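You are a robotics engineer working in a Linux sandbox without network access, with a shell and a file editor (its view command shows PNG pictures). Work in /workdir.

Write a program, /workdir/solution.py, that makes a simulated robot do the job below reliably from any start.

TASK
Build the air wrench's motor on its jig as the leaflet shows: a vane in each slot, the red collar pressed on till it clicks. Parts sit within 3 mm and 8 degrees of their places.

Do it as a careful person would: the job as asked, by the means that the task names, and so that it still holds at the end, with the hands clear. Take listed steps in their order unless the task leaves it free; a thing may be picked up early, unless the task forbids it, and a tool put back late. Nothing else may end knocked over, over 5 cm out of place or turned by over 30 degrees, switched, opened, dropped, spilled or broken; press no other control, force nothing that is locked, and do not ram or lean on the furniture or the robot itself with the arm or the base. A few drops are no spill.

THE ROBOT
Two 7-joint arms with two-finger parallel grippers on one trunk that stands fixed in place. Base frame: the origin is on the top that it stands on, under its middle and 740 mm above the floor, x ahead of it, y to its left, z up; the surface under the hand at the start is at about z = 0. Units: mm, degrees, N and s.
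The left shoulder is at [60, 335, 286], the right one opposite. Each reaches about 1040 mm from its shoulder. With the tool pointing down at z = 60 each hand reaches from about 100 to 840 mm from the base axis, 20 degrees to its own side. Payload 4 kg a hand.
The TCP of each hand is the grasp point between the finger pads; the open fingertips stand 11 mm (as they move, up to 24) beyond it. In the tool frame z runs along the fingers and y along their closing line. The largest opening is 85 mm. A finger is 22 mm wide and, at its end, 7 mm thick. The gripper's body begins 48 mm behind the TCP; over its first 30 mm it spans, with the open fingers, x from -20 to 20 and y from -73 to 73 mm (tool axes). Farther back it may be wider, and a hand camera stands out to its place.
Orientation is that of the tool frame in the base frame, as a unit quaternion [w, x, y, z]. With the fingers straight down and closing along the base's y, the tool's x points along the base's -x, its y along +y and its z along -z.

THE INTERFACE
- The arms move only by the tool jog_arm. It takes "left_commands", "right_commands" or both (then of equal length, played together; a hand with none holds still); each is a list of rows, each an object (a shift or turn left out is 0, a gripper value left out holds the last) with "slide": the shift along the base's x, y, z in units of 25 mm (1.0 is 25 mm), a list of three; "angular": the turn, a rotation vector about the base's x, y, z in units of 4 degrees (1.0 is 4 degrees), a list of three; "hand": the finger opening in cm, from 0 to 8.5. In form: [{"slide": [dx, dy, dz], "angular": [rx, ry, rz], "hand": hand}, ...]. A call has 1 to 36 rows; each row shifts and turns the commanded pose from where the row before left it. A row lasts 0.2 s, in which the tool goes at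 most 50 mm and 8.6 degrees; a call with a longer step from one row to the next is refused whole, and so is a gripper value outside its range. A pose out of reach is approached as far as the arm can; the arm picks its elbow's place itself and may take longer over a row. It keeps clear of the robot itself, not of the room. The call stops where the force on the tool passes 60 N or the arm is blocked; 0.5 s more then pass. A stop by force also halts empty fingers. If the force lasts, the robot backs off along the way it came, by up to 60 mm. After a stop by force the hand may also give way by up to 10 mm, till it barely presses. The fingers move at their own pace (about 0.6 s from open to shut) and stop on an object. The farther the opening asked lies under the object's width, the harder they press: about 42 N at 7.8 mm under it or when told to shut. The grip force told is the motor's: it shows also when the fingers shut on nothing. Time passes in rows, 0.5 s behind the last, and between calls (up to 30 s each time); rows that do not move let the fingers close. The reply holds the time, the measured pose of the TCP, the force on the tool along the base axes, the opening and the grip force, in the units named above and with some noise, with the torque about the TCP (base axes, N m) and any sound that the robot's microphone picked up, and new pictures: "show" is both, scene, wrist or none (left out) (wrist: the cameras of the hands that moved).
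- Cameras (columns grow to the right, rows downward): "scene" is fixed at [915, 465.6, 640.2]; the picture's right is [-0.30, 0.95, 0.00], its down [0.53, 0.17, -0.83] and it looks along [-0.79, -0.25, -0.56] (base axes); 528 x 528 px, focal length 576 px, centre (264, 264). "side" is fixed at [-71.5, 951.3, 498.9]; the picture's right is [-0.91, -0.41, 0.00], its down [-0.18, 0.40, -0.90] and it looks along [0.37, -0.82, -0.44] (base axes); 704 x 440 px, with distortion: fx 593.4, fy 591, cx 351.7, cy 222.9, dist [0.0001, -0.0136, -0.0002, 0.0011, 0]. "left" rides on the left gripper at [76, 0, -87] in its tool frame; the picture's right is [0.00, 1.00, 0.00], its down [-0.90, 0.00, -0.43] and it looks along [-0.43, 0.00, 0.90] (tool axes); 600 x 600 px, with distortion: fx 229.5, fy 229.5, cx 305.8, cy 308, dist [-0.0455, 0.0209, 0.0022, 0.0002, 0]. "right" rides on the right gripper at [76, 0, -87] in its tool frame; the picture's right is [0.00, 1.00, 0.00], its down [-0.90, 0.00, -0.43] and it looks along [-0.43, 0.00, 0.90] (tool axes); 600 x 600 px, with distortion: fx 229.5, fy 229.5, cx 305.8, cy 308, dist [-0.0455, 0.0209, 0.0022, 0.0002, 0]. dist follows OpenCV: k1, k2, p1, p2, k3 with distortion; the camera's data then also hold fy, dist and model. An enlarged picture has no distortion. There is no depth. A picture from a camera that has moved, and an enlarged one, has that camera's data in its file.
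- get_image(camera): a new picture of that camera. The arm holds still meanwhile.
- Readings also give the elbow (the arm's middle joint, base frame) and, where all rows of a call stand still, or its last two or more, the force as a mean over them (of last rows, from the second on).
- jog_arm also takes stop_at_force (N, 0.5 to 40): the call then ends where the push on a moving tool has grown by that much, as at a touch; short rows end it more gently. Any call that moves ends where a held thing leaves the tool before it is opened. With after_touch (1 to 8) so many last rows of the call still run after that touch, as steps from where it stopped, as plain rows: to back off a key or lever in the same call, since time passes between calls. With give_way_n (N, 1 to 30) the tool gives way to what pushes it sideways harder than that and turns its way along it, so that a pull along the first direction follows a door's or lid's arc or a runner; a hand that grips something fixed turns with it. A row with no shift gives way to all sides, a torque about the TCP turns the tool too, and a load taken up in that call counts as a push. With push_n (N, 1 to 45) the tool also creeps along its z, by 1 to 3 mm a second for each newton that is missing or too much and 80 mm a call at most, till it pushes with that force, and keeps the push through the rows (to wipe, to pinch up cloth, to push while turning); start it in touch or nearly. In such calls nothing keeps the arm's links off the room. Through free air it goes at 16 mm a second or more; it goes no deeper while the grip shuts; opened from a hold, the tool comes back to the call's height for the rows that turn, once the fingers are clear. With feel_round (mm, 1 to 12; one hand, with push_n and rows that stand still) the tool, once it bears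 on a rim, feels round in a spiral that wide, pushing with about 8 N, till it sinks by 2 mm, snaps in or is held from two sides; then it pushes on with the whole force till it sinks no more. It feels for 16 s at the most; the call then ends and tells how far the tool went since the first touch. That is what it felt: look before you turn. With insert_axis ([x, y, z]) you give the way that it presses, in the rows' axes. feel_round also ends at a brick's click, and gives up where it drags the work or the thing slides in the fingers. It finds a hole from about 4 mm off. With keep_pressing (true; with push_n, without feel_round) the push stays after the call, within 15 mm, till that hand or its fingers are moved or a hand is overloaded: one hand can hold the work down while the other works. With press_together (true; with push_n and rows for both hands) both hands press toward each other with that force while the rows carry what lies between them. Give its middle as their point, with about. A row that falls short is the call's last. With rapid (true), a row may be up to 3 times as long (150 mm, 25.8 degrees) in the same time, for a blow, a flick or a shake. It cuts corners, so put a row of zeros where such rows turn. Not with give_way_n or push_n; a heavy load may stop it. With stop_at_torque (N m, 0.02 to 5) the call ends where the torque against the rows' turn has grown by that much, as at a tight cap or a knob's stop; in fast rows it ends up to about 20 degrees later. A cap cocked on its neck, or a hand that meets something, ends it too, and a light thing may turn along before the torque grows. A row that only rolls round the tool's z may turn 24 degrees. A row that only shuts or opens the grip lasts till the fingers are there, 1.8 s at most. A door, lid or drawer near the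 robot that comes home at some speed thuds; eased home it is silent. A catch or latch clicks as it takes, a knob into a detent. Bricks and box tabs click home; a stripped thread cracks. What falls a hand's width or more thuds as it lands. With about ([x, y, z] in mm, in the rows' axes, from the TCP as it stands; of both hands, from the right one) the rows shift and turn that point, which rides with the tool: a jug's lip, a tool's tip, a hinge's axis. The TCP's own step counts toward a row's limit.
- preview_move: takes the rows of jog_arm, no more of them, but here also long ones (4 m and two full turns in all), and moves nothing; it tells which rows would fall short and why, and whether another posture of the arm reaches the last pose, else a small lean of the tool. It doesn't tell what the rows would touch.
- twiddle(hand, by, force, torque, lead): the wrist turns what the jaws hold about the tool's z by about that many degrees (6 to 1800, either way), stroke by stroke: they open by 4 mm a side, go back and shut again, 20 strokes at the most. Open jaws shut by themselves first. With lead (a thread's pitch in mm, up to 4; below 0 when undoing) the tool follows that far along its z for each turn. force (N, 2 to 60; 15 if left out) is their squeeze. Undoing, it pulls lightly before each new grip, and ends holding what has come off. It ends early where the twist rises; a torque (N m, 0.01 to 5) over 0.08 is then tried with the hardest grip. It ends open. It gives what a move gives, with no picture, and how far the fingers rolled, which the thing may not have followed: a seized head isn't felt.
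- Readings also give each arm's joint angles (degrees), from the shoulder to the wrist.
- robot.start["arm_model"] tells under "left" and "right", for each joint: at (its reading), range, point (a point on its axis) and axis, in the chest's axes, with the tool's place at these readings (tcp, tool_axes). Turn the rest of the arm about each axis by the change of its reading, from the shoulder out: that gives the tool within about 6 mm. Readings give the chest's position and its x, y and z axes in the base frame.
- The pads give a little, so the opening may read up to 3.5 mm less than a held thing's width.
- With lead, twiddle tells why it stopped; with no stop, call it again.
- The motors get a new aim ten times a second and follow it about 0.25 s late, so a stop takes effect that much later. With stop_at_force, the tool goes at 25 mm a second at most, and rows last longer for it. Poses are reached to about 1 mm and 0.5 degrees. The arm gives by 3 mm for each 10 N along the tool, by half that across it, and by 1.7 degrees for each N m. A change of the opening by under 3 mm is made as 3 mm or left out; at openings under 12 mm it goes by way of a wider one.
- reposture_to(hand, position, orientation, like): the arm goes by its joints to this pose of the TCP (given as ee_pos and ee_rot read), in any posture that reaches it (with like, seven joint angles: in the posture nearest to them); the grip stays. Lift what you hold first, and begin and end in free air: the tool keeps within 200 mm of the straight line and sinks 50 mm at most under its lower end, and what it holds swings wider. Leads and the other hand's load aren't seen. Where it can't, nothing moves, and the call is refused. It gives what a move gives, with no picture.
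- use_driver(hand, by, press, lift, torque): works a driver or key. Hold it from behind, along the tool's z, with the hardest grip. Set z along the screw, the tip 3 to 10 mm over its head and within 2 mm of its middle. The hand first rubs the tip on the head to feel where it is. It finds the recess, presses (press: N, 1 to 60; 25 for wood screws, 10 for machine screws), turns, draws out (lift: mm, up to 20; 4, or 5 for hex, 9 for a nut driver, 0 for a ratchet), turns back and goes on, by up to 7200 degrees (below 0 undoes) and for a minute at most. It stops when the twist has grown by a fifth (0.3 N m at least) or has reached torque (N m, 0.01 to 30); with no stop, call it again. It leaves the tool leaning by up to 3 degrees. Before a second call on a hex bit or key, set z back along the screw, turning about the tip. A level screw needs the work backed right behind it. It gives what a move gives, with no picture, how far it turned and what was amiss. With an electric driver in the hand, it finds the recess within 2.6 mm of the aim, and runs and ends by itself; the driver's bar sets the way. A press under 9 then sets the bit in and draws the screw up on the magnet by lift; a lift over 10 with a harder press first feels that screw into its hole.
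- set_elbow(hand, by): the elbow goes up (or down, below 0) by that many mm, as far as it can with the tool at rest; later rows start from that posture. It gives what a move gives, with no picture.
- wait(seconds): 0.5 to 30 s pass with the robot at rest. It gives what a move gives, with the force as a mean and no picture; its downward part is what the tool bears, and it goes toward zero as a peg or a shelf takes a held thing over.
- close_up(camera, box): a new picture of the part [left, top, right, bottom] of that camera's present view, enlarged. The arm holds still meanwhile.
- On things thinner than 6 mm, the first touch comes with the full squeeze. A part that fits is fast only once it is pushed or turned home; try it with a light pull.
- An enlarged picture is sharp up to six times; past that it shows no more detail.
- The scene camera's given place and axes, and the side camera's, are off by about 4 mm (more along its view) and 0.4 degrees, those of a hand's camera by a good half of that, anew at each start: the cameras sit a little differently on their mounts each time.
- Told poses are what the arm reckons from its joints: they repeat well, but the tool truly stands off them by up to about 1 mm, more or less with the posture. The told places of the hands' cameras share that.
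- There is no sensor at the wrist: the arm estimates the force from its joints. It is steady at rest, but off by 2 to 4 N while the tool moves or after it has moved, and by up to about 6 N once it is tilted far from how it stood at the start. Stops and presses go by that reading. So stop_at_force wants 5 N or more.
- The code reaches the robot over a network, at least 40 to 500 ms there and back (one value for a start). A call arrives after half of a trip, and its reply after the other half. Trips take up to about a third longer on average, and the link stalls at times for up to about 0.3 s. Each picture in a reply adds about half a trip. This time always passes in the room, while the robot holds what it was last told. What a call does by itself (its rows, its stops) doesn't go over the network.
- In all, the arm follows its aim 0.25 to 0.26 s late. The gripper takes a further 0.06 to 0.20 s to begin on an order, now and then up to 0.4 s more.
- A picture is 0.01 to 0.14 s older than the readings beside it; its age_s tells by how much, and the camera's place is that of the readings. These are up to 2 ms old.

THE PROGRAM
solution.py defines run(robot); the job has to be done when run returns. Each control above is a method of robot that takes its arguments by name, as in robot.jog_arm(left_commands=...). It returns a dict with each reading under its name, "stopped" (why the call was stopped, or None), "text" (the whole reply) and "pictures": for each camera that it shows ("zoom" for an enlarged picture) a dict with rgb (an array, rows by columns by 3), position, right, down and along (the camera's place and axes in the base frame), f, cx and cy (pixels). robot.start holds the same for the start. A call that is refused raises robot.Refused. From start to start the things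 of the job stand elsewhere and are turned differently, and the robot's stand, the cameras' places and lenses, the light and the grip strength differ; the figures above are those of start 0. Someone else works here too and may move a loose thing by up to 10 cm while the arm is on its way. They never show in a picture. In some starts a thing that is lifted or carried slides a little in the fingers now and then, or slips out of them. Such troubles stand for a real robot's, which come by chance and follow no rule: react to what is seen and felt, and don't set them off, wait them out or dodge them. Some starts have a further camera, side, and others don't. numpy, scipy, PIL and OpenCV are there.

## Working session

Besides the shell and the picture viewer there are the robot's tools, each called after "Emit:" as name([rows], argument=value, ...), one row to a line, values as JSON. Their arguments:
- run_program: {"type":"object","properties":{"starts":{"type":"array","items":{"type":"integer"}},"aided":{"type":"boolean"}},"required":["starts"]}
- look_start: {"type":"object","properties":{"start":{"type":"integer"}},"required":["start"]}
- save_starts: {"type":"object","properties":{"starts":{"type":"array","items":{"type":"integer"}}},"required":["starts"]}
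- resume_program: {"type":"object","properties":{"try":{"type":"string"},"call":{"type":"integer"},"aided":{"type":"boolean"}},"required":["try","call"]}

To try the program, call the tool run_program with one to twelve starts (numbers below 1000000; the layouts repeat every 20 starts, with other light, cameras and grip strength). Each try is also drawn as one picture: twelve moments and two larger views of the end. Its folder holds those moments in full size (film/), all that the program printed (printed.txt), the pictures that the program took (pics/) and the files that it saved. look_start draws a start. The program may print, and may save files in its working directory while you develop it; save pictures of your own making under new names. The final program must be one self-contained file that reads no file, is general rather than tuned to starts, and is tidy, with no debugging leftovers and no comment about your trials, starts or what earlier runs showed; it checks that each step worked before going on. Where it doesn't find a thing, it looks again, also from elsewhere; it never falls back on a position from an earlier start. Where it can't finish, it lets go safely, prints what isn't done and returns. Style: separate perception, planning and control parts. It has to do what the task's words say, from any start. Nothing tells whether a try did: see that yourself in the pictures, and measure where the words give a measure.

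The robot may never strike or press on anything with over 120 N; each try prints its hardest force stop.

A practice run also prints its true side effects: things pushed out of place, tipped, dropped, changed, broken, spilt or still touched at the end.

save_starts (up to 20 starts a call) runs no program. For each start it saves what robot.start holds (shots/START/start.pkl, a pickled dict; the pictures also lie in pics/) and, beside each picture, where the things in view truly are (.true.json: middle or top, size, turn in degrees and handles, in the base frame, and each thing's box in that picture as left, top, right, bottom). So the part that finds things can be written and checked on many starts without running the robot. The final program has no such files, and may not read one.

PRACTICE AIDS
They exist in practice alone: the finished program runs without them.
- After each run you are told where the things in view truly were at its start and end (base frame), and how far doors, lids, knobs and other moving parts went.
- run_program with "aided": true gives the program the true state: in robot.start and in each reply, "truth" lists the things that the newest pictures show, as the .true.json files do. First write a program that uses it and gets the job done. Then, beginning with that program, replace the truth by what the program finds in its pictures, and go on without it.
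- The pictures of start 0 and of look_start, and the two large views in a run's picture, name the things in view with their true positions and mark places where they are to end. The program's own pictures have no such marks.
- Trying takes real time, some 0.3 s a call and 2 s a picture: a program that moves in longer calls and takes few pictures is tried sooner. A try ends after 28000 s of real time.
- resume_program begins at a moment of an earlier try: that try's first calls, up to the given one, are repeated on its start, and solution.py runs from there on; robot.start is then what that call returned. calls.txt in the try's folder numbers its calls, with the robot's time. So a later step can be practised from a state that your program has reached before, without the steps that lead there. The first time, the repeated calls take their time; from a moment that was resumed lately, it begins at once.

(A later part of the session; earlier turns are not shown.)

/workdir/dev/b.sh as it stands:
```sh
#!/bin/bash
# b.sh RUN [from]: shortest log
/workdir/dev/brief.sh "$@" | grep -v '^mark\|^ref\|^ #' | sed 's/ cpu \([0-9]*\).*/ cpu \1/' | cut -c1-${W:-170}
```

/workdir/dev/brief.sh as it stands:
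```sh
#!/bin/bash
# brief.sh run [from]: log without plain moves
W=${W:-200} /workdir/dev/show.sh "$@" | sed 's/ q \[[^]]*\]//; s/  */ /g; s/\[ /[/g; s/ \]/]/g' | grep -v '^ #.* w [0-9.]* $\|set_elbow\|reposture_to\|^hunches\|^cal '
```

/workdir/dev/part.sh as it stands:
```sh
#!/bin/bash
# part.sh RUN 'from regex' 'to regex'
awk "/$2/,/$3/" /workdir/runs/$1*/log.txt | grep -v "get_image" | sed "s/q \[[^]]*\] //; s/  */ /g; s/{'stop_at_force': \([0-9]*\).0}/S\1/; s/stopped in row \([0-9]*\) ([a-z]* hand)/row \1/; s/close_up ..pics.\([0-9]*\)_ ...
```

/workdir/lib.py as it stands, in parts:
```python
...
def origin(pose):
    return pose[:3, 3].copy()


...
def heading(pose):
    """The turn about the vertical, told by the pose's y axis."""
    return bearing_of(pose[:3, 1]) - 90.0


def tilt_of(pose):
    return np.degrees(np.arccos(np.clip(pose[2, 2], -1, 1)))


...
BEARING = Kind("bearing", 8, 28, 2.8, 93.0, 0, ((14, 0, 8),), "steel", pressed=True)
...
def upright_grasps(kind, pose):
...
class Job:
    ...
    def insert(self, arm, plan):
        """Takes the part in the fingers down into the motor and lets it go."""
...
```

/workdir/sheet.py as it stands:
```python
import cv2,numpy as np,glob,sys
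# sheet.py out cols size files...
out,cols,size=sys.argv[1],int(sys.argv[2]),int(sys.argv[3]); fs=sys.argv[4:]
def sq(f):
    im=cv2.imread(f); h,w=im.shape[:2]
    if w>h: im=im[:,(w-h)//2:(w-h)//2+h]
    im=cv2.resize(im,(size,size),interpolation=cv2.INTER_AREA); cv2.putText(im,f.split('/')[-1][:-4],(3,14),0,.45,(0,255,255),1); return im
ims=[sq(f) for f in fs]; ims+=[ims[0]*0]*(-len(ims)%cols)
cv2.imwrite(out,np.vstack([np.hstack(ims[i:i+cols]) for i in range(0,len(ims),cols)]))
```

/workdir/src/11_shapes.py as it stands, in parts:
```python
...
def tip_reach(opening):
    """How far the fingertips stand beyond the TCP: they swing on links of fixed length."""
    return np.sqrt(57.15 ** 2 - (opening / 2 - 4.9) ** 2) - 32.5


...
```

```bash
cd /workdir && cat src/22_edges.py src/23_finding.py
```

```text
# ======================================================================================
# Perception: exact poses, from edges in enlarged pictures
# ======================================================================================

class Outline:
    """Points on the edges of a thing, with the edges' directions, in the thing's frame."""

    def __init__(self, points, tangents):
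        self.points, self.tangents = np.asarray(points, float), np.asarray(tangents, float)

    def __add__(self, other):
        return Outline(np.vstack([self.points, other.points]), np.vstack([self.tangents, other.tangents]))

    def at(self, pose):
        return Outline(moved(pose, self.points), self.tangents @ pose[:3, :3].T)

    def around(self, angles):
        return joined([self.at(turn(z=angle)) for angle in angles])

    def hidden(self, eye, pose, screens):
        """For each point, whether one of the shapes hides it from a camera at eye."""
        points = moved(pose, self.points)
        rays = eye - points
        ranges = np.linalg.norm(rays, axis=1, keepdims=True)
        steps = np.minimum(np.r_[1:12:1.5, 12:100:3], ranges - 45)    # short of the camera's own housing
        probes = points[:, None] + (steps / ranges)[..., None] * rays[:, None]
        return (joined(screens).distances(probes.reshape(-1, 3)) < -0.3).reshape(len(points), -1).any(axis=1)

    def seen(self, view, pose, screens):
        """The part of the outline that none of the shapes hides from the camera."""
        hidden = self.hidden(origin(view.pose), pose, screens)
        return self if hidden.mean() > 0.8 else Outline(self.points[~hidden], self.tangents[~hidden])

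    def in_picture(self, view, pose):
        """Pixel positions and unit normals."""
        pixels = view.project(moved(pose, self.points))
        along = view.project(moved(pose, self.points + 0.05 * self.tangents)) - pixels
        along /= np.linalg.norm(along, axis=1, keepdims=True) + 1e-12
        return pixels, np.stack([along[:, 1], -along[:, 0]], axis=1)

    def scale(self, view, pose):
        return view.pixels_per_mm(moved(pose, self.points.mean(axis=0)))


def circle(radius, z, x=0.0, y=0.0, count=60, span=(0, 360)):
    angles = np.radians(span[0] + (np.arange(count) + 0.5) * (span[1] - span[0]) / count)
    cos, sin, zero = np.cos(angles), np.sin(angles), np.zeros(count)
    return Outline(np.stack([x + radius * cos, y + radius * sin, zero + z], axis=1), np.stack([-sin, cos, zero], axis=1))


def line(start, end, count=8):
    start, end = np.array(start, float), np.array(end, float)
    steps = (np.arange(count)[:, None] + 0.5) / count
    return Outline(start + steps * (end - start), np.tile((end - start) / length(end - start), (count, 1)))


def rectangle(half_x, half_y, z, inset=0.5, counts=(10, 4)):
    return (line((inset - half_x, -half_y, z), (half_x - inset, -half_y, z), counts[0])
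            + line((half_x, inset - half_y, z), (half_x, half_y - inset, z), counts[1])).around((0, 180))


def bolts(x, y, z, radius):
    return (circle(radius, z, x, y, 12) + circle(radius, z, -x, y, 12)).around((0, 180))


def rotor_sectors():
    return (line((8, 2.2, ROTOR_SHOULDER), (15, 2.2, ROTOR_SHOULDER), 7)
            + line((8, -2.2, ROTOR_SHOULDER), (15, -2.2, ROTOR_SHOULDER), 7)).around(range(0, 360, 60))


# For each thing: the edges that tell where it is, and those that tell how it is turned.
RINGS = {
    "jig": circle(30.8, JIG_RIM) + circle(35.9, JIG_RIM),
    "rack": rectangle(21.6, 99.9, 4.9, 3, (8, 24)) + bolts(16.3, 94.5, 6.5, 2.45),
    "stand": rectangle(27.5, 61.3, 6.7, 3, (10, 20)) + bolts(22.1, 56.1, 8.3, 2.45),
    "shaft": circle(4.8, ROTOR.height, count=40),
    "disc": circle(28.5, 0, count=90),
    DOWEL: circle(1.55, 92, count=24),
    BRONZE: circle(28.45, 12, count=90) + circle(6.7, 15, count=30),
    ROTOR: circle(4.8, 80, count=30) + circle(15.95, ROTOR_SHOULDER, count=8, span=(11, 49)).around(range(0, 360, 60)),
    CYLINDER: circle(28.6, 47, count=90),
    VANE: rectangle(4.5, 1.5, 43),
    ALLOY: circle(28.45, 12, count=90),
    BEARING: circle(6.7, 8, count=40) + circle(8.85, 8) + circle(11.0, 8) + circle(13.4, 8),
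    COLLAR: circle(10.25, 9) + circle(6.9, 9),
}
RINGS["plate"] = RINGS[BRONZE]
KEYS = {
    "jig": circle(3.1, JIG_FLOOR, PIN_OFFSET, count=20) + circle(4.75, JIG_FLOOR, PIN_OFFSET, count=24) + bolts(35, 45, 13.1, 4),
    "stand": circle(6.85, STAND_TOP - 0.2, y=30.1, count=24),
    BRONZE: circle(3.3, 12, PIN_OFFSET, count=24) + circle(19.8, 15, BORE_OFFSET, count=44),
    ROTOR: rotor_sectors(),
    CYLINDER: circle(2.9, 47, PIN_OFFSET - 0.2, count=24) + circle(20.15, 47, BORE_OFFSET, count=44),
    ALLOY: circle(3.3, 12, PIN_OFFSET, count=24) + circle(14.55, 12, count=44),
}


def outline_of(thing):
    return RINGS[thing] + KEYS[thing] if thing in KEYS else RINGS[thing]


def silhouette(view, kind, pose):
    """The lower edges and the flanks of a round part, as this camera sees them."""
    eye, edges = moved(inverse(pose), origin(view.pose)), []
    for radius, bottom, top in kind.bulk if kind is ROTOR else kind.bulk[:1]:
        facing, half = bearing_of(eye), np.degrees(np.arccos(min(1.0, radius / length(eye[:2]))))
        edges.append(circle(radius, bottom + kind.chamfer, count=30 if radius > 8 else 14,
                            span=(facing - 0.9 * half, facing + 0.9 * half)))
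        for side in (facing - half, facing + half) if top - bottom > 20 else ():
            edges.append(line(radius * direction(side) + [0, 0, bottom + 2], radius * direction(side) + [0, 0, top - 2], 14))
    return joined(edges)


def edge_offsets(view, pixels, normals, window):
    """How far along each normal the clearest edge lies (pixels), and how clear it is (0 to 1)."""
    steps = np.arange(-np.ceil(window) - 1, np.ceil(window) + 1.1, 0.5)
    sideways = np.stack([-normals[:, 1], normals[:, 0]], axis=1)
    spots = pixels[:, None] + steps[:, None] * normals[:, None]
    profiles = [sum(View.sample(take.tones, spots + k * sideways[:, None]) for k in (-2, -1, 0, 1, 2)) / 5 for take in view.takes]
    slope = np.linalg.norm(np.gradient(profiles, 0.5, axis=2), axis=-1).min(axis=0)
    peaks = (slope[:, 1:-1] >= slope[:, :-2]) & (slope[:, 1:-1] > slope[:, 2:])
    best = 1 + np.argmax(peaks * slope[:, 1:-1] * np.exp(-0.7 * (steps[1:-1] / window) ** 2), axis=1)
    rows = np.arange(len(best))
    before, peak, after = slope[rows, best - 1], slope[rows, best], slope[rows, best + 1]
    offsets = steps[best] + np.clip(0.25 * (before - after) / (before - 2 * peak + after - 1e-9), -0.5, 0.5)
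    return offsets, np.clip((peak - View.sample(view.grain, pixels)) / 0.02, 0, 1) * view.shows(pixels) * peaks.any(axis=1)


def edge_field(view, sigma):
    """At each pixel, how much edge there is nearby and which way it runs, as three products."""
    gx, gy = (np.array([cv2.Sobel(take.tones, cv2.CV_32F, *order) / 8 for take in view.takes]) for order in ((1, 0), (0, 1)))
    strength = np.sqrt((gx * gx + gy * gy).sum(-1))
    gain = (np.clip((strength.min(axis=0) - view.grain) / 0.04, 0, 1) / (strength[0] + 1e-6) ** 2)[..., None]
    products = gain * np.stack([(gx[0] ** 2).sum(-1), 2 * (gx[0] * gy[0]).sum(-1), (gy[0] ** 2).sum(-1)], axis=-1)
    return cv2.GaussianBlur(products.astype(np.float32), (0, 0), sigma) * max(1.0, sigma / 1.5)


def search_edges(view, outline, pose, reach, turns=(0,), step=0.5):
    """The pose within reach of the given one, in its own plane, where the outline fits best."""
    xs, ys = (np.arange(-each, each + 1e-6, step) if each else np.zeros(1) for each in np.broadcast_to(reach, 2))
    shifts = np.array([(x, y, 0) for x in xs for y in ys]) @ pose[:3, :3].T
    edges = edge_field(view, max(1.0, 0.6 * step * outline.scale(view, pose)))
    best_score, best = -1.0, pose
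    for angle in turns:
        turned = pose @ turn(z=angle)
        nx, ny = outline.in_picture(view, turned)[1].T
        pixels = view.project(moved(turned, outline.points)[None] + shifts[:, None])
        crosswise = np.stack([2 * nx * nx - 1, 2 * nx * ny, 2 * ny * ny - 1], axis=1)
        scores = (np.clip((View.sample(edges, pixels) * crosswise).sum(-1), 0, 1) * view.shows(pixels)).mean(axis=1)
        if scores.max() > best_score:
            best_score, best = scores.max(), shift(*shifts[scores.argmax()]) @ turned
    return best


FLAT = (5, 5, 0, 0, 0, 10)    # how freely a fit may shift (mm) and turn (degrees) a thing
ROUND = (5, 5, 0, 0, 0, 0)
LOOSE = (5, 5, 3, 0.4, 0.4, 5)    # for a camera that isn't calibrated yet


def fit_edges(view, outline, pose, freedom=FLAT, windows=(1.0, 0.6, 0.4, 0.4)):
    """Fits the outline to the picture. Gives the pose and the share of the outline that is on edges."""
    freedom = np.array(freedom, float)
    free, scale, motion = freedom > 0, outline.scale(view, pose), np.zeros(6)

    def posed(values):
        motion[free] = values
        return pose @ screw(motion)

    values = np.zeros(free.sum())
    for window in windows:
        pixels, normals = outline.in_picture(view, posed(values))
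        offsets, weights = edge_offsets(view, pixels, normals, max(2.0, window * scale))
        edges = pixels + offsets[:, None] * normals

        def errors(trial):
            misses = ((view.project(moved(posed(trial), outline.points)) - edges) * normals).sum(1) / scale
            return np.concatenate([weights * misses / 0.12, trial / freedom[free]])

        values = least_squares(errors, values, loss="soft_l1", max_nfev=12).x
    return posed(values), support(view, outline, posed(values))


def support(view, outline, pose, tolerance=0.35):
    """The share of the outline that lies on edges of the picture."""
    scale = outline.scale(view, pose)
    offsets, weights = edge_offsets(view, *outline.in_picture(view, pose), max(2.0, tolerance * scale))
    return float(np.mean(np.minimum(1, 2 * weights) * (abs(offsets) < max(1.0, tolerance * scale))))


def measure(view, thing, guess, reach, turns, screens=(), freedom=FLAT):
    """Finds the exact pose of a level thing near the guess. Gives the pose and how well it fits (0 to 1).

    The thing may be turned by any of the turns; screens are shapes that may hide some of it.
    """
    def seen(outline, pose):
        own = [part_shape(thing).at(pose)] if thing is ROTOR else []
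        return outline.seen(view, pose, [*screens, *own]) if screens or own else outline

    rings, step = seen(RINGS[thing], guess), {VANE: 0.25, DOWEL: 0.5}.get(thing, max(0.5, np.max(reach) / 14))
    if thing in ("rack", "stand", VANE):
        pose = search_edges(view, rings, guess, reach, [each for each in turns if abs(each) < 90], step)
        pose, _ = fit_edges(view, rings, pose, FLAT, (max(step, 0.6), 0.6, 0.4))
    else:
        pose, _ = fit_edges(view, rings, search_edges(view, rings, guess, reach, (0,), step), ROUND)
    if thing not in KEYS:
        return pose, support(view, rings, pose)
    pose = search_edges(view, KEYS[thing], pose, 0, turns)
    rings, key = seen(RINGS[thing], pose), seen(KEYS[thing], pose)
    pose, _ = fit_edges(view, rings + key, pose, freedom, (1.5, 1.0, 0.6, 0.4, 0.4) if freedom is LOOSE else (1.0, 0.6, 0.4, 0.4))
    return pose, min(support(view, rings, pose), support(view, key, pose))


GOOD_FIT = 0.5
SMALL_TURNS = np.arange(-6, 7, 1.5)


def any_turns(kind):
    return SMALL_TURNS if kind is VANE else np.arange(-kind.period / 2, kind.period / 2 + 1, 1.5)


def measure_jig(view, guess, turns, screens=()):
    """The same for the jig, with a camera that isn't calibrated yet and may be well off along its view."""
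    eye = origin(view.pose)
    guesses = [shift(*((eye - origin(guess)) * rise / eye[2])) @ guess for rise in (0, 5, -5, 10, -10)]
    return max((measure(view, "jig", each, 12, turns, screens, LOOSE) for each in guesses), key=lambda each: each[1])


def measure_level(view, kind, guess, reach, screens):
    """The pose of a part that stands near the guess, and how well it fits.

    A wide part that shows its rim but not the features of its top is upside down.
    """
    pose, fit = measure(view, kind, guess, reach, any_turns(kind), screens)
    if fit > GOOD_FIT or kind.period != 360:
        return pose, fit
    rim, rim_fit = measure(view, "disc", raised(guess, kind.height), reach, (0,), screens)
    return pose if fit > 0.4 else rim @ turn(x=180), 0.8 * rim_fit


def measure_held(view, kind, tool, held, opening, screens=()):
    """A part's pose in the tool frame, which may have slid from held, and how well it fits.

    Between the flat pads a part can only shift along them and swing about the closing line. One
    picture tells little about distance, so a shift across the fingers is the last thing believed.
    """
    if kind is VANE:
        return measure_held_vane(view, tool, held)
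    if kind is DOWEL:
        return measure_held_dowel(view, tool, held)
    pads = tool @ shift(x=held[0, 3] * kind.flat, z=tip_reach(opening) - 3) @ turn(x=90)
    screens = [hand_shape(max(0, round(opening - 2.5))).at(tool), *screens]
    best = None
    swings = np.arange(-15, 16, 1.5)
    for reach, turns in (((0, 0), (0,)), ((0, 12), (0,)), ((0, 12), swings), ((5, 12), swings)):
        pose = tool @ held
        for finely in (False, True):
            outline = outline_of(kind) + silhouette(view, kind, pose)
            outline = outline.seen(view, pose, screens + [part_shape(kind).at(pose)]).at(inverse(pads) @ pose)
            frame = pads if finely or not any(reach) else search_edges(view, outline, pads, reach, turns, 0.7)
            frame, _ = fit_edges(view, outline, frame, (reach[0] / 5, 3, 0.5, 0.3, 3 if kind in KEYS else 0, 4))
            pose, fit = frame @ inverse(pads) @ pose, support(view, outline, frame, 0.25)
        if best is None or fit > best[1] + 0.12:
            best = inverse(tool) @ pose, fit
        if best[1] > 0.85:
            break
    return best


def measure_held_vane(view, tool, held):
    """The same for a vane, which is seen edge on and may lean across the pads as well.

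    Its upper end tells how far it has slid, and its lower end which way it points.
    """
    pose, pivot = tool @ held, shift(z=VANE.height - 2)
    near = 4.6 * np.sign(moved(inverse(pose), origin(view.pose))[0])
    colour = np.min([take.colours[VANE.colour] for take in view.takes], axis=0)

    def find_end(edge, inward, shifts):
        """The shift after which the vane's colour shows on the inner side of the edge only."""
        def share(spots):
            return View.sample(colour, view.project(moved(pose, spots[None] + shifts[:, None]))).mean(axis=1)

        score = np.mean([share(edge.points + k * inward) - share(edge.points - k * inward) for k in (0.3, 0.6, 1.0)], axis=0)
        return shifts[np.argmax(score - 0.01 * np.linalg.norm(shifts, axis=1))]

    top = line((-near, -0.4, 42.8), (-near, 0.4, 42.8), 12)
    foot = line((near, -1.0, 0.2), (near, 1.0, 0.2), 16) + joined([line((near, y, 1), (near, y, 13), 10) for y in (-1.5, 1.5)])
    pose = pose @ shift(*find_end(top, np.array([0, 0, -1.6]), np.outer(np.arange(-8, 10, 0.2), [0, 0, 1])))
    for reach in (9.0, 1.5):
        ticks = np.linspace(-reach, reach, 37)
        inward = np.where(foot.points[:, 2:] < 0.5, [0, 0, 2.5], -0.8 * foot.points * [0, 1, 0])
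        x, y, _ = np.degrees(find_end(foot, inward, np.array(list(product(ticks, ticks, [0])))) / pivot[2, 3])
        pose = pose @ pivot @ turn(x=y, y=-x) @ inverse(pivot)
    frame, fit = fit_edges(view, (top + foot).at(inverse(pivot)), pose @ pivot, (0, 0.2, 3, 4, 4, 0), (0.5, 0.4))
    return inverse(tool) @ frame @ inverse(pivot), fit


def measure_held_dowel(view, tool, held):
    """The same for the dowel, whose flanks can't be told from the pads' edges: its two ends have to do."""
    grip = np.clip((tip_reach(DOWEL.width) - 3 - held[2, 3]) / held[2, 2], 40, DOWEL.height - 5)
    pivot = turn(z=bearing_of(held[1, :3]) - 90) @ shift(z=grip) @ turn(x=90)    # its y along the dowel, its z the closing line
    facing = bearing_of(moved(inverse(tool @ held), origin(view.pose)))
    top = (RINGS[DOWEL] + circle(2.5, DOWEL.height - DOWEL.chamfer, count=12)).at(inverse(pivot))
    foot = circle(2.5, DOWEL.chamfer, count=20, span=(facing - 55, facing + 55)).at(inverse(pivot))
    found = []
    for swing in (1.5, 10):
        frame = search_edges(view, top, tool @ held @ pivot, (0, 12), (0,), 0.3)
        frame = search_edges(view, foot, frame, 0, np.arange(-swing, swing + 0.1, 0.25), 0.4)
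        frame = search_edges(view, top, frame, (0, 4), (0,), 0.3)
        found.append(fit_edges(view, top + foot, frame, (0.15, 3, 0.1, 1, 0, 4), (0.6, 0.4, 0.4)))
    frame, fit = found[found[1][1] > found[0][1] + 0.12]
    return inverse(tool) @ frame @ inverse(pivot), fit


def measure_built(view, kind, seat, screens):
    """The pose of a part that should be at its seat, and how well it fits.

    A vane may stand out of its slot and the dowel may lean; a big part may stand proud or tilted.
    """
    if kind is VANE:
        return measure(view, kind, seat @ shift(x=3), (4.25, 1.0), SMALL_TURNS, screens)
    if kind.pressed:
        return measure(view, kind, seat, 6 if kind is DOWEL else 2, (0,), screens)
    outline = outline_of(kind).seen(view, seat, screens + [part_shape(kind).at(seat)] * (kind is ROTOR))
    found = []
    for lift in (0, 3, 6, 10, 15):
        pose = search_edges(view, outline, seat @ shift(z=lift), 1.5)
        found.append(fit_edges(view, outline, pose, (1, 1, 3, 2, 2, 3)))
    return max(found, key=lambda each: each[1] - 0.005 * each[0][2, 3])


def calibrate(views, jigs):
    """The correction to a hand camera's told pose, and the jig's pose, from several views of the jig.

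    jigs holds the jig's pose as each view on its own shows it.
    """
    outline = outline_of("jig")
    edges = []
    for view, pose in zip(views, jigs):
        pixels, normals = outline.in_picture(view, pose)
        offsets, weights = edge_offsets(view, pixels, normals, 2.5)
        edges.append((pixels + offsets[:, None] * normals, normals, weights))
    start = upright([*np.mean([origin(jig) for jig in jigs], axis=0)[:2], 0], heading(jigs[0]))

    def unpack(values):
        return screw(values[:6]), start @ screw([values[6], values[7], 0, 0, 0, values[8]])

    def errors(values):
        correction, jig = unpack(values)
        points, strays = moved(jig, outline.points), values[9:].reshape(-1, 6)
        terms = [values[:3] / [3, 3, 6], values[3:6] / 0.3, (strays / [0.3, 0.3, 0.3, 0.04, 0.04, 0.04]).ravel()]
        for view, (pixels, normals, weights), stray in zip(views, edges, strays):
            misses = ((view.project(points, view.told @ correction @ screw(stray)) - pixels) * normals).sum(1)
            terms.append(np.sign(misses) * np.sqrt(2 * np.hypot(1, weights * misses / 0.7) - 2) * 0.5)
        return np.concatenate(terms)

    return unpack(least_squares(errors, np.zeros(9 + 6 * len(views)), max_nfev=25).x)


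# ======================================================================================
# Perception: from hunches in a wide picture to things recognised in an enlarged one
# ======================================================================================

EITHER_WAY = np.r_[-9:10:1.5, 171:190:1.5]


@dataclass
class Hunch:
    """A place where the colours suggest a thing that stands upright: a fixture's name or a kind of part."""
    thing: object
    pose: np.ndarray
    score: float = 0.0

    @property
    def shape(self):
        return (FIXTURE_SHAPES.get(self.thing) or part_shape(self.thing)).at(self.pose)


def hunches(plan, thing, known, square_to=None):
    """The likeliest places for the thing on a map, clear of the known shapes, best first.

    A fixture stands square to the heading square_to, if that is given.
    """
    def allowed(grid):
        coarse = grid[::4, ::4]
        points = np.column_stack([coarse.reshape(-1, 2), np.full(coarse[..., 0].size, 4.0)])
        free = np.min([shape.distances(points) for shape in known], axis=0).reshape(coarse.shape[:2]) > 3
        return np.repeat(np.repeat(free, 4, axis=0), 4, axis=1)[:grid.shape[0], :grid.shape[1]]

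    yaws = (0,) if thing not in FIXTURE_SHAPES else range(0, 180, 5) if square_to is None else (square_to, square_to + 90)
    return [Hunch(thing, pose, score) for score, pose in plan.find(PATTERNS[thing], yaws, allowed=allowed, count=2, spacing=40)]


def recognise(view, hunch, screens=()):
    """The thing's exact pose if the enlarged picture bears the hunch out, else None."""
    thing = hunch.thing
    turns = EITHER_WAY if thing in FIXTURE_SHAPES else any_turns(thing)
    pose, fit = measure_jig(view, hunch.pose, turns, screens) if thing == "jig" else measure(view, thing, hunch.pose, 10, turns, screens)
    pose = upright([*origin(pose)[:2], 0], heading(pose))
    colours = likeness(view, PATTERNS[thing], pose)
    note("recognise", getattr(thing, "name", thing), round(hunch.score, 3), origin(hunch.pose), origin(pose), round(heading(pose)), "fit", round(fit, 2), "colours", round(colours, 3))
    return pose if fit > GOOD_FIT and colours > 0.05 else None
```

```bash
cd /workdir && python3 dev/fallen_test.py '056_start18' rotor 2>&1 | head -3; ls v | head -30; sed -n 1,60p dev/tools.py | cut -c1-220
```

```text
start18 85 rotor fit 0.65 (was 0.65) - raw tilt 90 tilt 90.0 dir 1 | true ([0.7, 0.1, -0.5], 90, 88.0) 4.9s
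start18 220 rotor fit 0.43 (was 0.43) - raw tilt 90 tilt 90.0 dir 117 | true ([5.2, -7.6, -0.5], 90, 30.0) 6.6s
start18 252 rotor fit 0.23 (was 0.23) - raw tilt 32 tilt 31.7 dir -63 | true ([-2.5, 12.9, -46.5], 180, -74.0) 7.2s
a.png
sheet0.png
sheet1.png
sheet2.png
sheet3.png
sheet4.png
import sys,json,glob,time; sys.path.insert(0,'/workdir')
from lib import *
np.set_printoptions(precision=2,suppress=True,linewidth=170)
def pic(f):
    d=json.load(open(f.replace('.png','.json'))); d['rgb']=cv2.imread(f)[:,:,::-1].copy(); return d
def draw(view,outline,pose,im=None,col=(0,255,0)):
    im=view.rgb[:,:,::-1].copy() if im is None else im
    for p in outline.in_picture(view,pose)[0]: cv2.circle(im,tuple(np.round((p-.5)*8).astype(int)),8,col,-1,cv2.LINE_AA,3)
    return im
def sheet(ims,cols,size=400,out='/workdir/v/a.png'):
    ims=[cv2.resize(i,(size,size),interpolation=cv2.INTER_AREA) for i in ims]; ims+=[ims[0]*0]*(-len(ims)%cols)
    cv2.imwrite(out,np.vstack([np.hstack(ims[i:i+cols]) for i in range(0,len(ims),cols)]))
def truth(s):
    T={}
    for f in glob.glob(f'/workdir/shots/{s%20}/pics/*.true.json'):
        for t in json.load(open(f))['things']: T[t['name']]=t
    d=T['long dowel']; jig=upright([*d['centre'][:2],0],d['yaw']+90)@shift(-70,-150)
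    return T,jig
def ortho(v,P,z,half,res=.2):
    gx=np.arange(-half[0],half[0],res)+res/2; gy=np.arange(-half[1],half[1],res)+res/2
    X,Y=np.meshgrid(gx,gy); pts=moved(P,np.dstack([X,Y,X*0+z]))
    return View.sample(v.rgb,v.project(pts))[:,:,::-1].copy()
def shapefit(views,poses,build,p0,names,free=(0,1,5),win=(.9,.5,.35),show=None):
    """joint fit of shape parameters and per-view pose"""
    n=len(p0); k=len(free); x=np.r_[p0,np.zeros(k*len(views))]
    def P(x,i):
        m=np.zeros(6); m[list(free)]=x[n+k*i:n+k*i+k]; return poses[i]@screw(m)
    for w in win:
        E=[]
        for i,v in enumerate(views):
            o=build(*x[:n]); px,nm=o.in_picture(v,P(x,i)); sc=v.pixels_per_mm(moved(P(x,i),o.points[0])); off,wt=edge_offsets(v,px,nm,max(2,w*sc)); E.append((px+off[:,None]*nm,nm,wt,sc))
        def err(x):
            o=build(*x[:n]); return np.concatenate([((v.project(moved(P(x,i),o.points))-e[0])*e[1]).sum(1)*e[2]/e[3]/.08 for i,(v,e) in enumerate(zip(views,E))]+[(x-np.r_[p0,np.zeros(k*len(views))])/2])
        x=least_squares(err,x,loss='cauchy').x
    print(dict(zip(names.split(),np.round(x[:n],2).tolist()))); o=build(*x[:n])
    for i,v in enumerate(views): print('  ',origin(P(x,i)),round(heading(P(x,i)),1),round(support(v,o,P(x,i),.25),2))
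    return [draw(v,o,P(x,i)) for i,v in enumerate(views)]
import pickle
def at_state(run,call,side,picture):
    """view, tool pose, state for a picture taken after this checkpoint"""
    folder=glob.glob(f'/workdir/runs/{run}*')[0]
    st=pickle.load(open(f'{folder}/state_{call:04d}.pkl','rb')); d,load,corr,mat=st['arms'][side]
    v=View(pic(f'{folder}/pics/{picture:03d}_zoom.png'),corr,mat)
    class R: pass
    r=R(); r.start=pickle.load(open(st['start'],'rb')); arm=Arm(r,side)
    return v,v.told@inverse(arm.camera.mount),st
def crop(im,view,point,half,size=600):
    c=view.project(np.array(point)); h=half*view.pixels_per_mm(point); s=size/(2*h)
    return cv2.warpAffine(im,np.array([[s,0,size/2-s*(c[0]-.5)],[0,s,size/2-s*(c[1]-.5)]]),(size,size),flags=cv2.INTER_CUBIC)
def big(view,items,point,half,size=600,gamma=1):
    """enlarged crop with outlines drawn afterwards; items = (outline,pose,colour)"""
    im=(255*(view.rgb[:,:,::-1]/255.)**gamma).astype(np.uint8)
    im=crop(im,view,point,half,size); c=view.project(np.array(point)); s=size/(2*half*view.pixels_per_mm(point))
    for o,pose,col in items:
        for p in o.in_picture(view,pose)[0]: cv2.circle(im,tuple(np.round(((p-c)*s+size/2)*8).astype(int)),12,col,-1,cv2.LINE_AA,3)
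    return im

KINDS={k.name:k for k in (DOWEL,BRONZE,ROTOR,CYLINDER,VANE,ALLOY,BEARING,COLLAR)}
def _real(x):
    if isinstance(x,list): return [_real(e) for e in x]
```

```bash
cd /workdir && python3 dev/fallen_test.py '056_start18' rotor 85 220 252 2>&1 | head -3; sed -n 60,100p dev/tools.py | cut -c1-260; dev/b.sh 056_start18 | sed -n '/== rotor 30 @389/,/== cylinder/p' | grep -v '^recognise\|^suspects' | cut -c1-170 | tail -22
```

```text
start18 85 rotor fit 0.65 (was 0.65) - raw tilt 90 tilt 90.0 dir 1 | true ([0.7, 0.1, -0.5], 90, 88.0) 4.4s
start18 220 rotor fit 0.43 (was 0.43) - raw tilt 90 tilt 90.0 dir 117 | true ([5.2, -7.6, -0.5], 90, 30.0) 6.7s
start18 252 rotor fit 0.23 (was 0.23) - raw tilt 32 tilt 31.7 dir -63 | true ([-2.5, 12.9, -46.5], 180, -74.0) 6.3s
    if isinstance(x,list): return [_real(e) for e in x]
    if isinstance(x,tuple) and x and isinstance(x[0],str):
        if x[0]=='view': v=View(pic(x[1]),x[2],x[3]); v.file=x[1]; v.takes+=_real(x[4]) if len(x)>4 else []; return v
        if x[0]=='kind': return KINDS[x[1]]
        if x[0]=='shape': return Shape(x[1],x[2],x[3],[np.zeros((1,3))])
        if x[0]=='hunch': return Hunch(_real(x[1]),x[2],x[-1])
        if x[0]=='evidence': return Evidence(_real(x[1]),_real(x[2]),[(_real(s),c) for s,c in x[3]],x[4])
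    if isinstance(x,tuple) and x==LOOSE: return LOOSE
    return x
def fits(runs,fn=None,thing=None):
    """recorded perception calls: (run, call, name, args, result, truth)"""
    for f in sorted(glob.glob(f'/workdir/runs/{runs}*/fits.pkl')):
        with open(f,'rb') as s:
            while True:
                try: name,n,args,res,tr=pickle.load(s)
                except EOFError: break
                t=args[1][1] if args[1][0]=='hunch' else args[1]; t=t if isinstance(t,str) else t[1]
                if (fn is None or name==fn) and (thing is None or t.startswith(thing)): yield f.split('/')[-2],n,name,_real(args),res,tr
def bench_at(run,n):
    f=max(x for x in glob.glob(glob.glob(f'/workdir/runs/{run}*')[0]+'/state_*.pkl') if int(x[-8:-4])<=n) if any(int(x[-8:-4])<=n for x in glob.glob(glob.glob(f'/workdir/runs/{run}*')[0]+'/state_*.pkl')) else min(glob.glob(glob.glob(f'/workdir/runs/{run}*')[0]
    st=pickle.load(open(f,'rb')); b=Bench([(60,335,286),(60,-335,286)]); b.fixtures=st['fixtures']
    for p,s in zip(b.parts,st['parts']): p.pose,_,p.built,p.inserted=s
    return b
def solids_at(run,n):
    b=bench_at(run,n); return b.holders()+b.motor()
plan right 34.2 lean 45 36 width 33.0 47.0 goal [354.89 -5.8 16.5] 90
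SETBACK the fingers didn't close on it
== rotor 30 @468 cpu 150
inspect rotor [363.95 -47.96 -0.] -> [385.02 -36.49 89.79] axis [0.48 0.2 0.85] fit 0.34 true ([-9.0,-3.5,-49.8],180)
shove left [343.83 -53.77 77.95] [371.5 -42.16 77.95]
SETBACK there is no way to take it
== rotor 30 @492 cpu 159
inspect rotor [468.23 -9.51 -0.] -> [463.04 -10.02 16.5] axis [-0.92 -0.4 -0.] fit 0.38 true ([-0.0,-2.0,-0.5],90)
plan left 8.5 lean 55 35 width 33.0 47.0 goal [374.87 -40.46 0.] 0
put down [374.89 -40.47 0.] 0 lean 35
lowered [373.8 -40.74 -0.54] [374.89 -40.47 0.]
== rotor 30 @521 cpu 168
plan left 0.4 lean 0 0 width 12 26.0 goal [294.99 159.59 33.] 0
confirm [373.69 -41.62 0.] 34.15 was [374.89 -40.47 0.] 59.96 fit 0.96 colours 0.71
SETBACK it is turned another way
== rotor 30 @526 cpu 169
plan left 0.4 lean 0 0 width 12 26.0 goal [294.99 159.59 33.] 0
confirm [373.68 -41.24 0.] 34.2 was [373.69 -41.62 0.] 34.15 fit 1.0 colours 0.78
hold [0.24 0.13 85.87] moved [0.2 0.13 0.27] [-0.1 0.18 0.47] fit 0.95 true ([0.2,-0.9,-0.5],0) tilt 0.12
lowered [295.87 159.47 32.43] [295.07 159.95 33.]
seat [0.37 -0.37 -0.38] [-0.08 0. 0.25] fit 1.0 colours 0.84
== cylinder 0.0 @549 cpu 171
```

View /workdir/v/a.png

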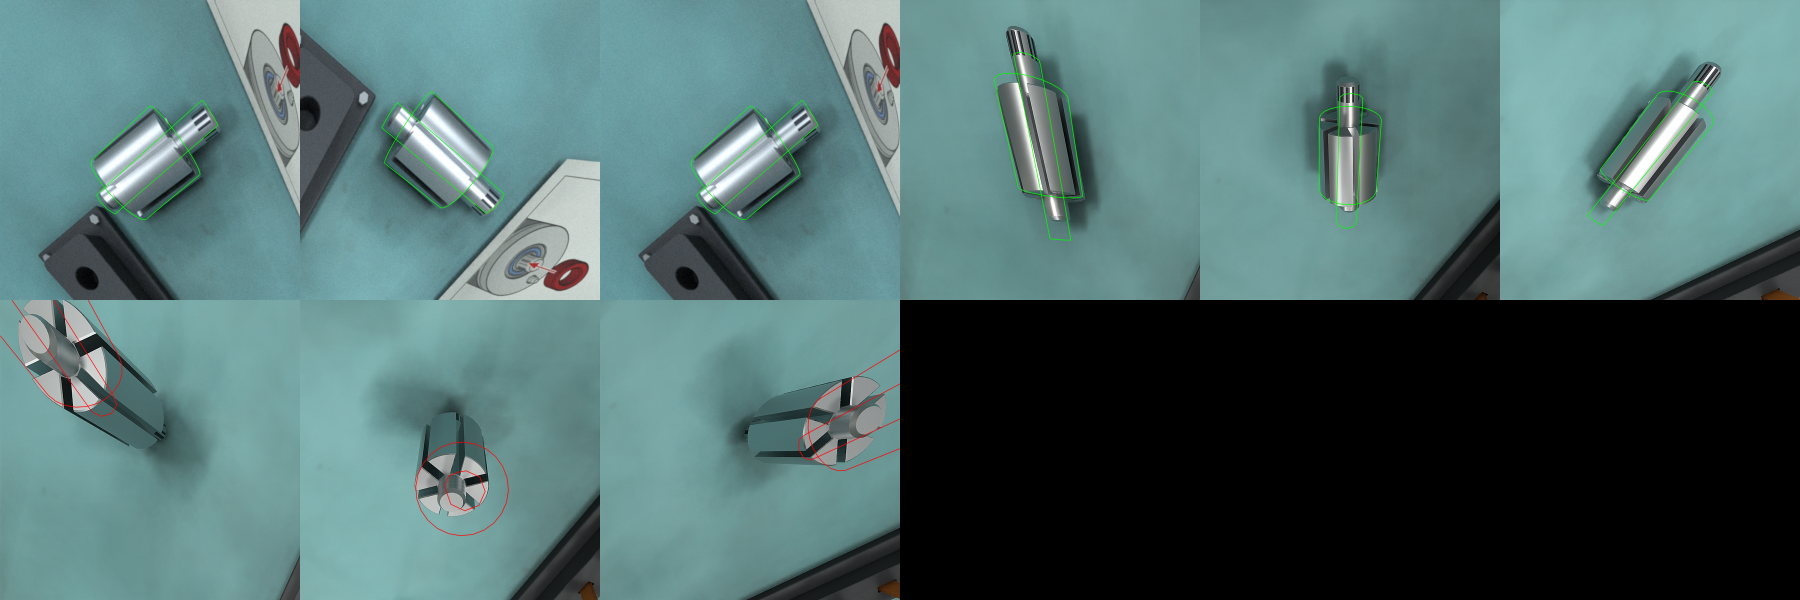

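```bash
cd /workdir && cat src/11_shapes.py | sed -n '/^def tip_reach/,$p'; sed -n '/def colours/,/^    def /p' src/20_view.py; sed -n '/def tones/,/^    def /p' src/20_view.py; python3 - <<'E'
import sys; sys.path.insert(0,'dev')
from tools import *
print(tip_reach(28),tip_reach(42),tip_reach(0))
for g in upright_grasps(BEARING,np.eye(4)):
    if abs(heading(g.tool))<1: print(180-tilt_of(g.tool),origin(g.tool))
E
W=200 dev/part.sh 056_start16 '== bearing 0.0 @429' '== collar' | cut -c1-160 | grep -v 'preview' | sed -n '/^plan/,/^ref/p'
```

```text
def tip_reach(opening):
    """How far the fingertips stand beyond the TCP: they swing on links of fixed length."""
    return np.sqrt(57.15 ** 2 - (opening / 2 - 4.9) ** 2) - 32.5


WRIST_SHAPE = (box((54, 98), (-23, 23), (-112, -65)) + box((-61, 60), (-25, 25), (-122, -84))    # the camera and its bracket
               + post(46, -WRIST_BEHIND - 45, -78))


@lru_cache(maxsize=None)
def gripper_shape(opening):
    """The gripper, in the tool frame."""
    inner, tip, pad = opening / 2, tip_reach(opening), (-FINGER_HALF_WIDTH, FINGER_HALF_WIDTH)
    finger = (box(pad, (inner, inner + 7), (tip - 5, tip)) + box(pad, (inner, inner + 13), (tip - 35, tip - 5))
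              + box((-16, 16), (inner, inner + 31), (-48, tip - 35)))
    return finger + finger.at(turn(z=180)) + box((-20, 20), (-73, 73), (-78, -48))


@lru_cache(maxsize=None)
def hand_shape(opening):
    return gripper_shape(opening) + WRIST_SHAPE


@lru_cache(maxsize=None)
def part_shape(kind, padding=0.0):
    if kind is VANE:
        half_x, half_y = kind.bulk[0][0] + padding, kind.width / 2 + padding
        return box((-half_x, half_x), (-half_y, half_y), (0, kind.height + padding))
    return joined([post(radius + padding, bottom, top + padding) for radius, bottom, top in kind.bulk])
    def colours(self):
        """For each named colour, how much each pixel looks like it (0 to 1)."""
        ratio = np.log(cv2.GaussianBlur(self.rgb.astype(np.float32), (0, 0), 0.6) / self.mat + 0.03)
        light = ratio[..., 1]
        red, blue = ratio[..., 0] - light, ratio[..., 2] - light

        def ramp(value, zero, one):
            return np.clip((value - zero) / (one - zero), 0, 1).astype(np.float32)

        grey = ramp(red, 0.09, 0.17) * ramp(red, 0.55, 0.42) * ramp(abs(blue - 0.03), 0.2, 0.12)
        bright, bluish = grey * ramp(light, -0.15, 0.1), ramp(blue, 0.13, 0.3)
        dark = ramp(light, -0.3, -0.5) * ramp(red, 0.55, 0.42) * np.maximum(grey, ramp(light, -0.7, -1.0))
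        return {
            "mat": ramp(abs(red), 0.15, 0.08) * ramp(abs(blue), 0.09, 0.04) * ramp(light, -1.0, -0.6),
            "grey": grey, "bright": bright, "dark": dark, "blue": bluish,
            "steel": np.maximum(grey, bluish),
            "dull": np.maximum(grey - bright, dark),
            "slate": grey * ramp(light, -0.05, -0.2) * ramp(blue, 0.01, 0.04),
            "paper": ramp(red, 0.12, 0.2) * ramp(red, 0.55, 0.45) * ramp(blue, 0.0, -0.025) * ramp(blue, -0.25, -0.15)
                     * ramp(light, -0.6, -0.3),
            "orange": ramp(red, 0.3, 0.5) * ramp(blue, -0.15, -0.35),
            "bronze": ramp(blue, -0.15, -0.35),    # orange, or olive where it mirrors the mat
            "red": ramp(red, 0.55, 0.85) * ramp(blue, -0.28, -0.14),
            "any": np.ones_like(grey),
        }
    def tones(self):
        """The picture for finding edges: smoothed, with its dark range stretched."""
        return cv2.GaussianBlur(np.sqrt(self.rgb / self.mat).astype(np.float32), (0, 0), 0.8)

    @cached_property
    def grain(self):
23.920851641924017 22.335321645815114 24.439551280283197
0.0 [-0.    0.   26.72]
10.000000000000028 [ 1.85  0.   28.27]
10.000000000000028 [-1.85  0.   28.27]
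20.0 [-2.18  0.   29.04]
19.99999999999997 [ 2.18  0.   29.04]
30.0 [-5.96  0.   29.02]
30.0 [ 5.96  0.   29.02]
plan left 14.1 lean 10 10 width 28 42.0 goal [245.56 10.17 99.4 ] 0
 #444 t732.1 l n16 4.2 [142.6, -234.4, 140.0] F [1.3, 1.5, -0.2] g 0.1 w 41.6 
 #445 t733.4 l n3 [143.0, -234.0, 45.3] F [-0.2, 0.3, 3.0] g 0.1 w 41.6 
 #447 pic 497
confirm [ 144.62 -234.22 0. ] 0.0 was [ 144.47 -234.15 0. ] 0.0 fit 0.99 colours 1.0
 #448 t735.9 l n4 [143.2, -233.9, 37.0] F [0.2, 0.5, 2.4] g 0.0 w 41.6 
 #449 t737.7 l n5 S7 [143.5, -234.2, 28.2] F [0.0, -0.6, 3.2] g 0.1 w 41.6 
 #450 t739.6 l n1 0.0 [143.4, -234.1, 28.3] F [-0.3, 1.7, 4.0] g 31.2 w 27.6 
ref None
```

```bash
cd /workdir && python3 sheet.py v/a.png 3 500 runs/056_start16/pics/459_zoom.png runs/056_start16/pics/469_zoom.png runs/056_start16/pics/474_zoom.png; grep -h -B1 -A9 'plan.*lean [23]0 .*width \(28\|22\|58\)' runs/05*/log.txt | grep -v 'preview\|pics\|close_up' | grep '^plan\| n1  0.0\|stop_at_force' | sed "s/ q \[.*//" | cut -c1-150 | head -60
```

```text
plan left 20.7 lean 30 30 width 58 72.0 goal [373.28 -80.06   0.  ] 0
  #111 t176.9 l n6 {'stop_at_force': 7.0}  [149.2, 411.1, 27.4] F [0.6, 1.2, 0.3] g 0.1 w 72.5
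  #112 t178.7 l n1  0.0 [149.6, 411.1, 27.4] F [0.7, 1.5, 0.4] g 41.7 w 58.1
plan left 21.9 lean 30 30 width 22 36.0 goal [244.43  10.47 101.  ] 0
plan right 20.2 lean 20 20 width 58 72.0 goal [194.85 109.82  30.  ] 0
  #106 t145.3 r n6 {'stop_at_force': 7.0}  [138.7, 214.6, 27.3] F [0.0, 0.2, -0.9] g 0.0 w 72.4
  #107 t147.1 r n1  0.0 [138.7, 214.8, 27.2] F [0.4, 0.7, -0.7] g 33.5 w 57.6
plan right 16.2 lean 20 20 width 58 72.0 goal [194.85 109.82  42.  ] 0
  #169 t233.9 r n9 {'stop_at_force': 7.0}  [76.1, 188.0, 46.8] F [-0.1, -0.3, 0.4] g 0.0 w 72.4
  #170 t235.4 r n1  0.0 [76.3, 188.2, 46.8] F [-0.3, 0.4, 0.7] g 34.2 w 58.0
plan right 18.2 lean 20 20 width 58 72.0 goal [294.6  159.93  30.  ] 0
  #109 t171.5 r n6 {'stop_at_force': 7.0}  [214.3, 377.0, 27.2] F [-2.0, 1.8, -1.5] g 0.0 w 72.3
plan left 20.1 lean 30 30 width 58 72.0 goal [374.47  59.73   0.  ] 0
  #109 t167.4 l n6 {'stop_at_force': 7.0}  [70.4, 477.6, 27.4] F [-1.7, -0.1, -1.1] g 0.0 w 72.9
  #110 t169.2 l n1  0.0 [70.0, 478.0, 27.5] F [-1.5, -1.7, -0.2] g 33.6 w 58.1
plan right 14.4 lean 20 20 width 28 42.0 goal [293.99 260.14  99.4 ] 0
  #429 t685.2 r n5 {'stop_at_force': 7.0}  [208.1, 359.3, 28.8] F [0.8, -0.7, -0.9] g 0.1 w 41.9
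  #430 t687.0 r n1  0.0 [208.0, 359.3, 28.8] F [0.8, -0.8, -0.7] g 33.9 w 27.1
plan left 18.7 lean 20 20 width 58 72.0 goal [245.23  10.3   30.  ] 0
plan right 24.2 lean 30 30 width 58 72.0 goal [245.25   9.45  89.  ] 0
  #362 t515.9 r n6 {'stop_at_force': 7.0}  [107.3, 16.0, 24.8] F [-0.7, -1.1, 0.4] g 0.0 w 72.0
plan left 22.9 lean 20 20 width 58 72.0 goal [245.86   9.87  30.  ] 0
plan left 19.9 lean 20 20 width 58 72.0 goal [244.73  10.47  30.  ] 0
plan left 13.7 lean 20 20 width 28 42.0 goal [245.12  10.29  99.4 ] 0
  #395 t522.1 l n5 {'stop_at_force': 7.0}  [107.4, -212.7, 28.7] F [1.2, 0.1, -1.9] g 0.0 w 41.6
  #396 t523.3 l n1  0.0 [107.4, -212.6, 28.6] F [1.2, 0.2, -1.8] g 44.8 w 28.0
plan left 26.9 lean 30 30 width 58 72.0 goal [ 285.19 -110.1     0.  ] 0
plan left 13.7 lean 20 20 width 28 42.0 goal [245.56  10.17  99.4 ] 0
  #413 t682.1 l n5 {'stop_at_force': 7.0}  [137.7, -219.4, 30.1] F [0.4, -1.1, 2.7] g 0.0 w 41.6
  #414 t683.7 l n1  0.0 [138.8, -221.1, 33.6] F [2.7, 0.1, 8.3] g 22.3 w 0.0
plan left 13.9 lean 20 20 width 28 42.0 goal [245.56  10.17  99.4 ] 0
  #427 t699.4 l n5 {'stop_at_force': 7.0}  [135.9, -211.3, 29.3] F [-1.6, 0.2, 3.1] g 0.1 w 42.0
  #428 t700.8 l n1  0.0 [135.9, -212.2, 33.7] F [2.1, 2.0, 9.9] g 25.1 w 0.0
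plan right 17.3 lean 20 20 width 58 72.0 goal [294.99 159.59  42.  ] 0
plan right 19.6 lean 20 20 width 58 72.0 goal [245.35  10.12  30.  ] 0
  #109 t156.7 r n6 {'stop_at_force': 7.0}  [125.3, -11.3, 27.6] F [2.4, 0.3, -1.2] g 0.0 w 72.0
  #110 t158.7 r n1  0.0 [125.5, -11.1, 27.7] F [2.7, 0.0, -0.7] g 35.2 w 58.0
plan right 18.0 lean 20 20 width 58 72.0 goal [245.35  10.12  42.  ] 0
plan left 21.0 lean 20 20 width 58 72.0 goal [244.98  10.27  42.  ] 0
  #176 t277.1 l n9 {'stop_at_force': 7.0}  [-54.7, 200.0, 47.5] F [-1.6, 0.3, 1.9] g 0.0 w 72.5
  #177 t278.9 l n1  0.0 [-55.3, 200.1, 47.6] F [-1.5, 0.0, 1.0] g 34.2 w 58.0
```

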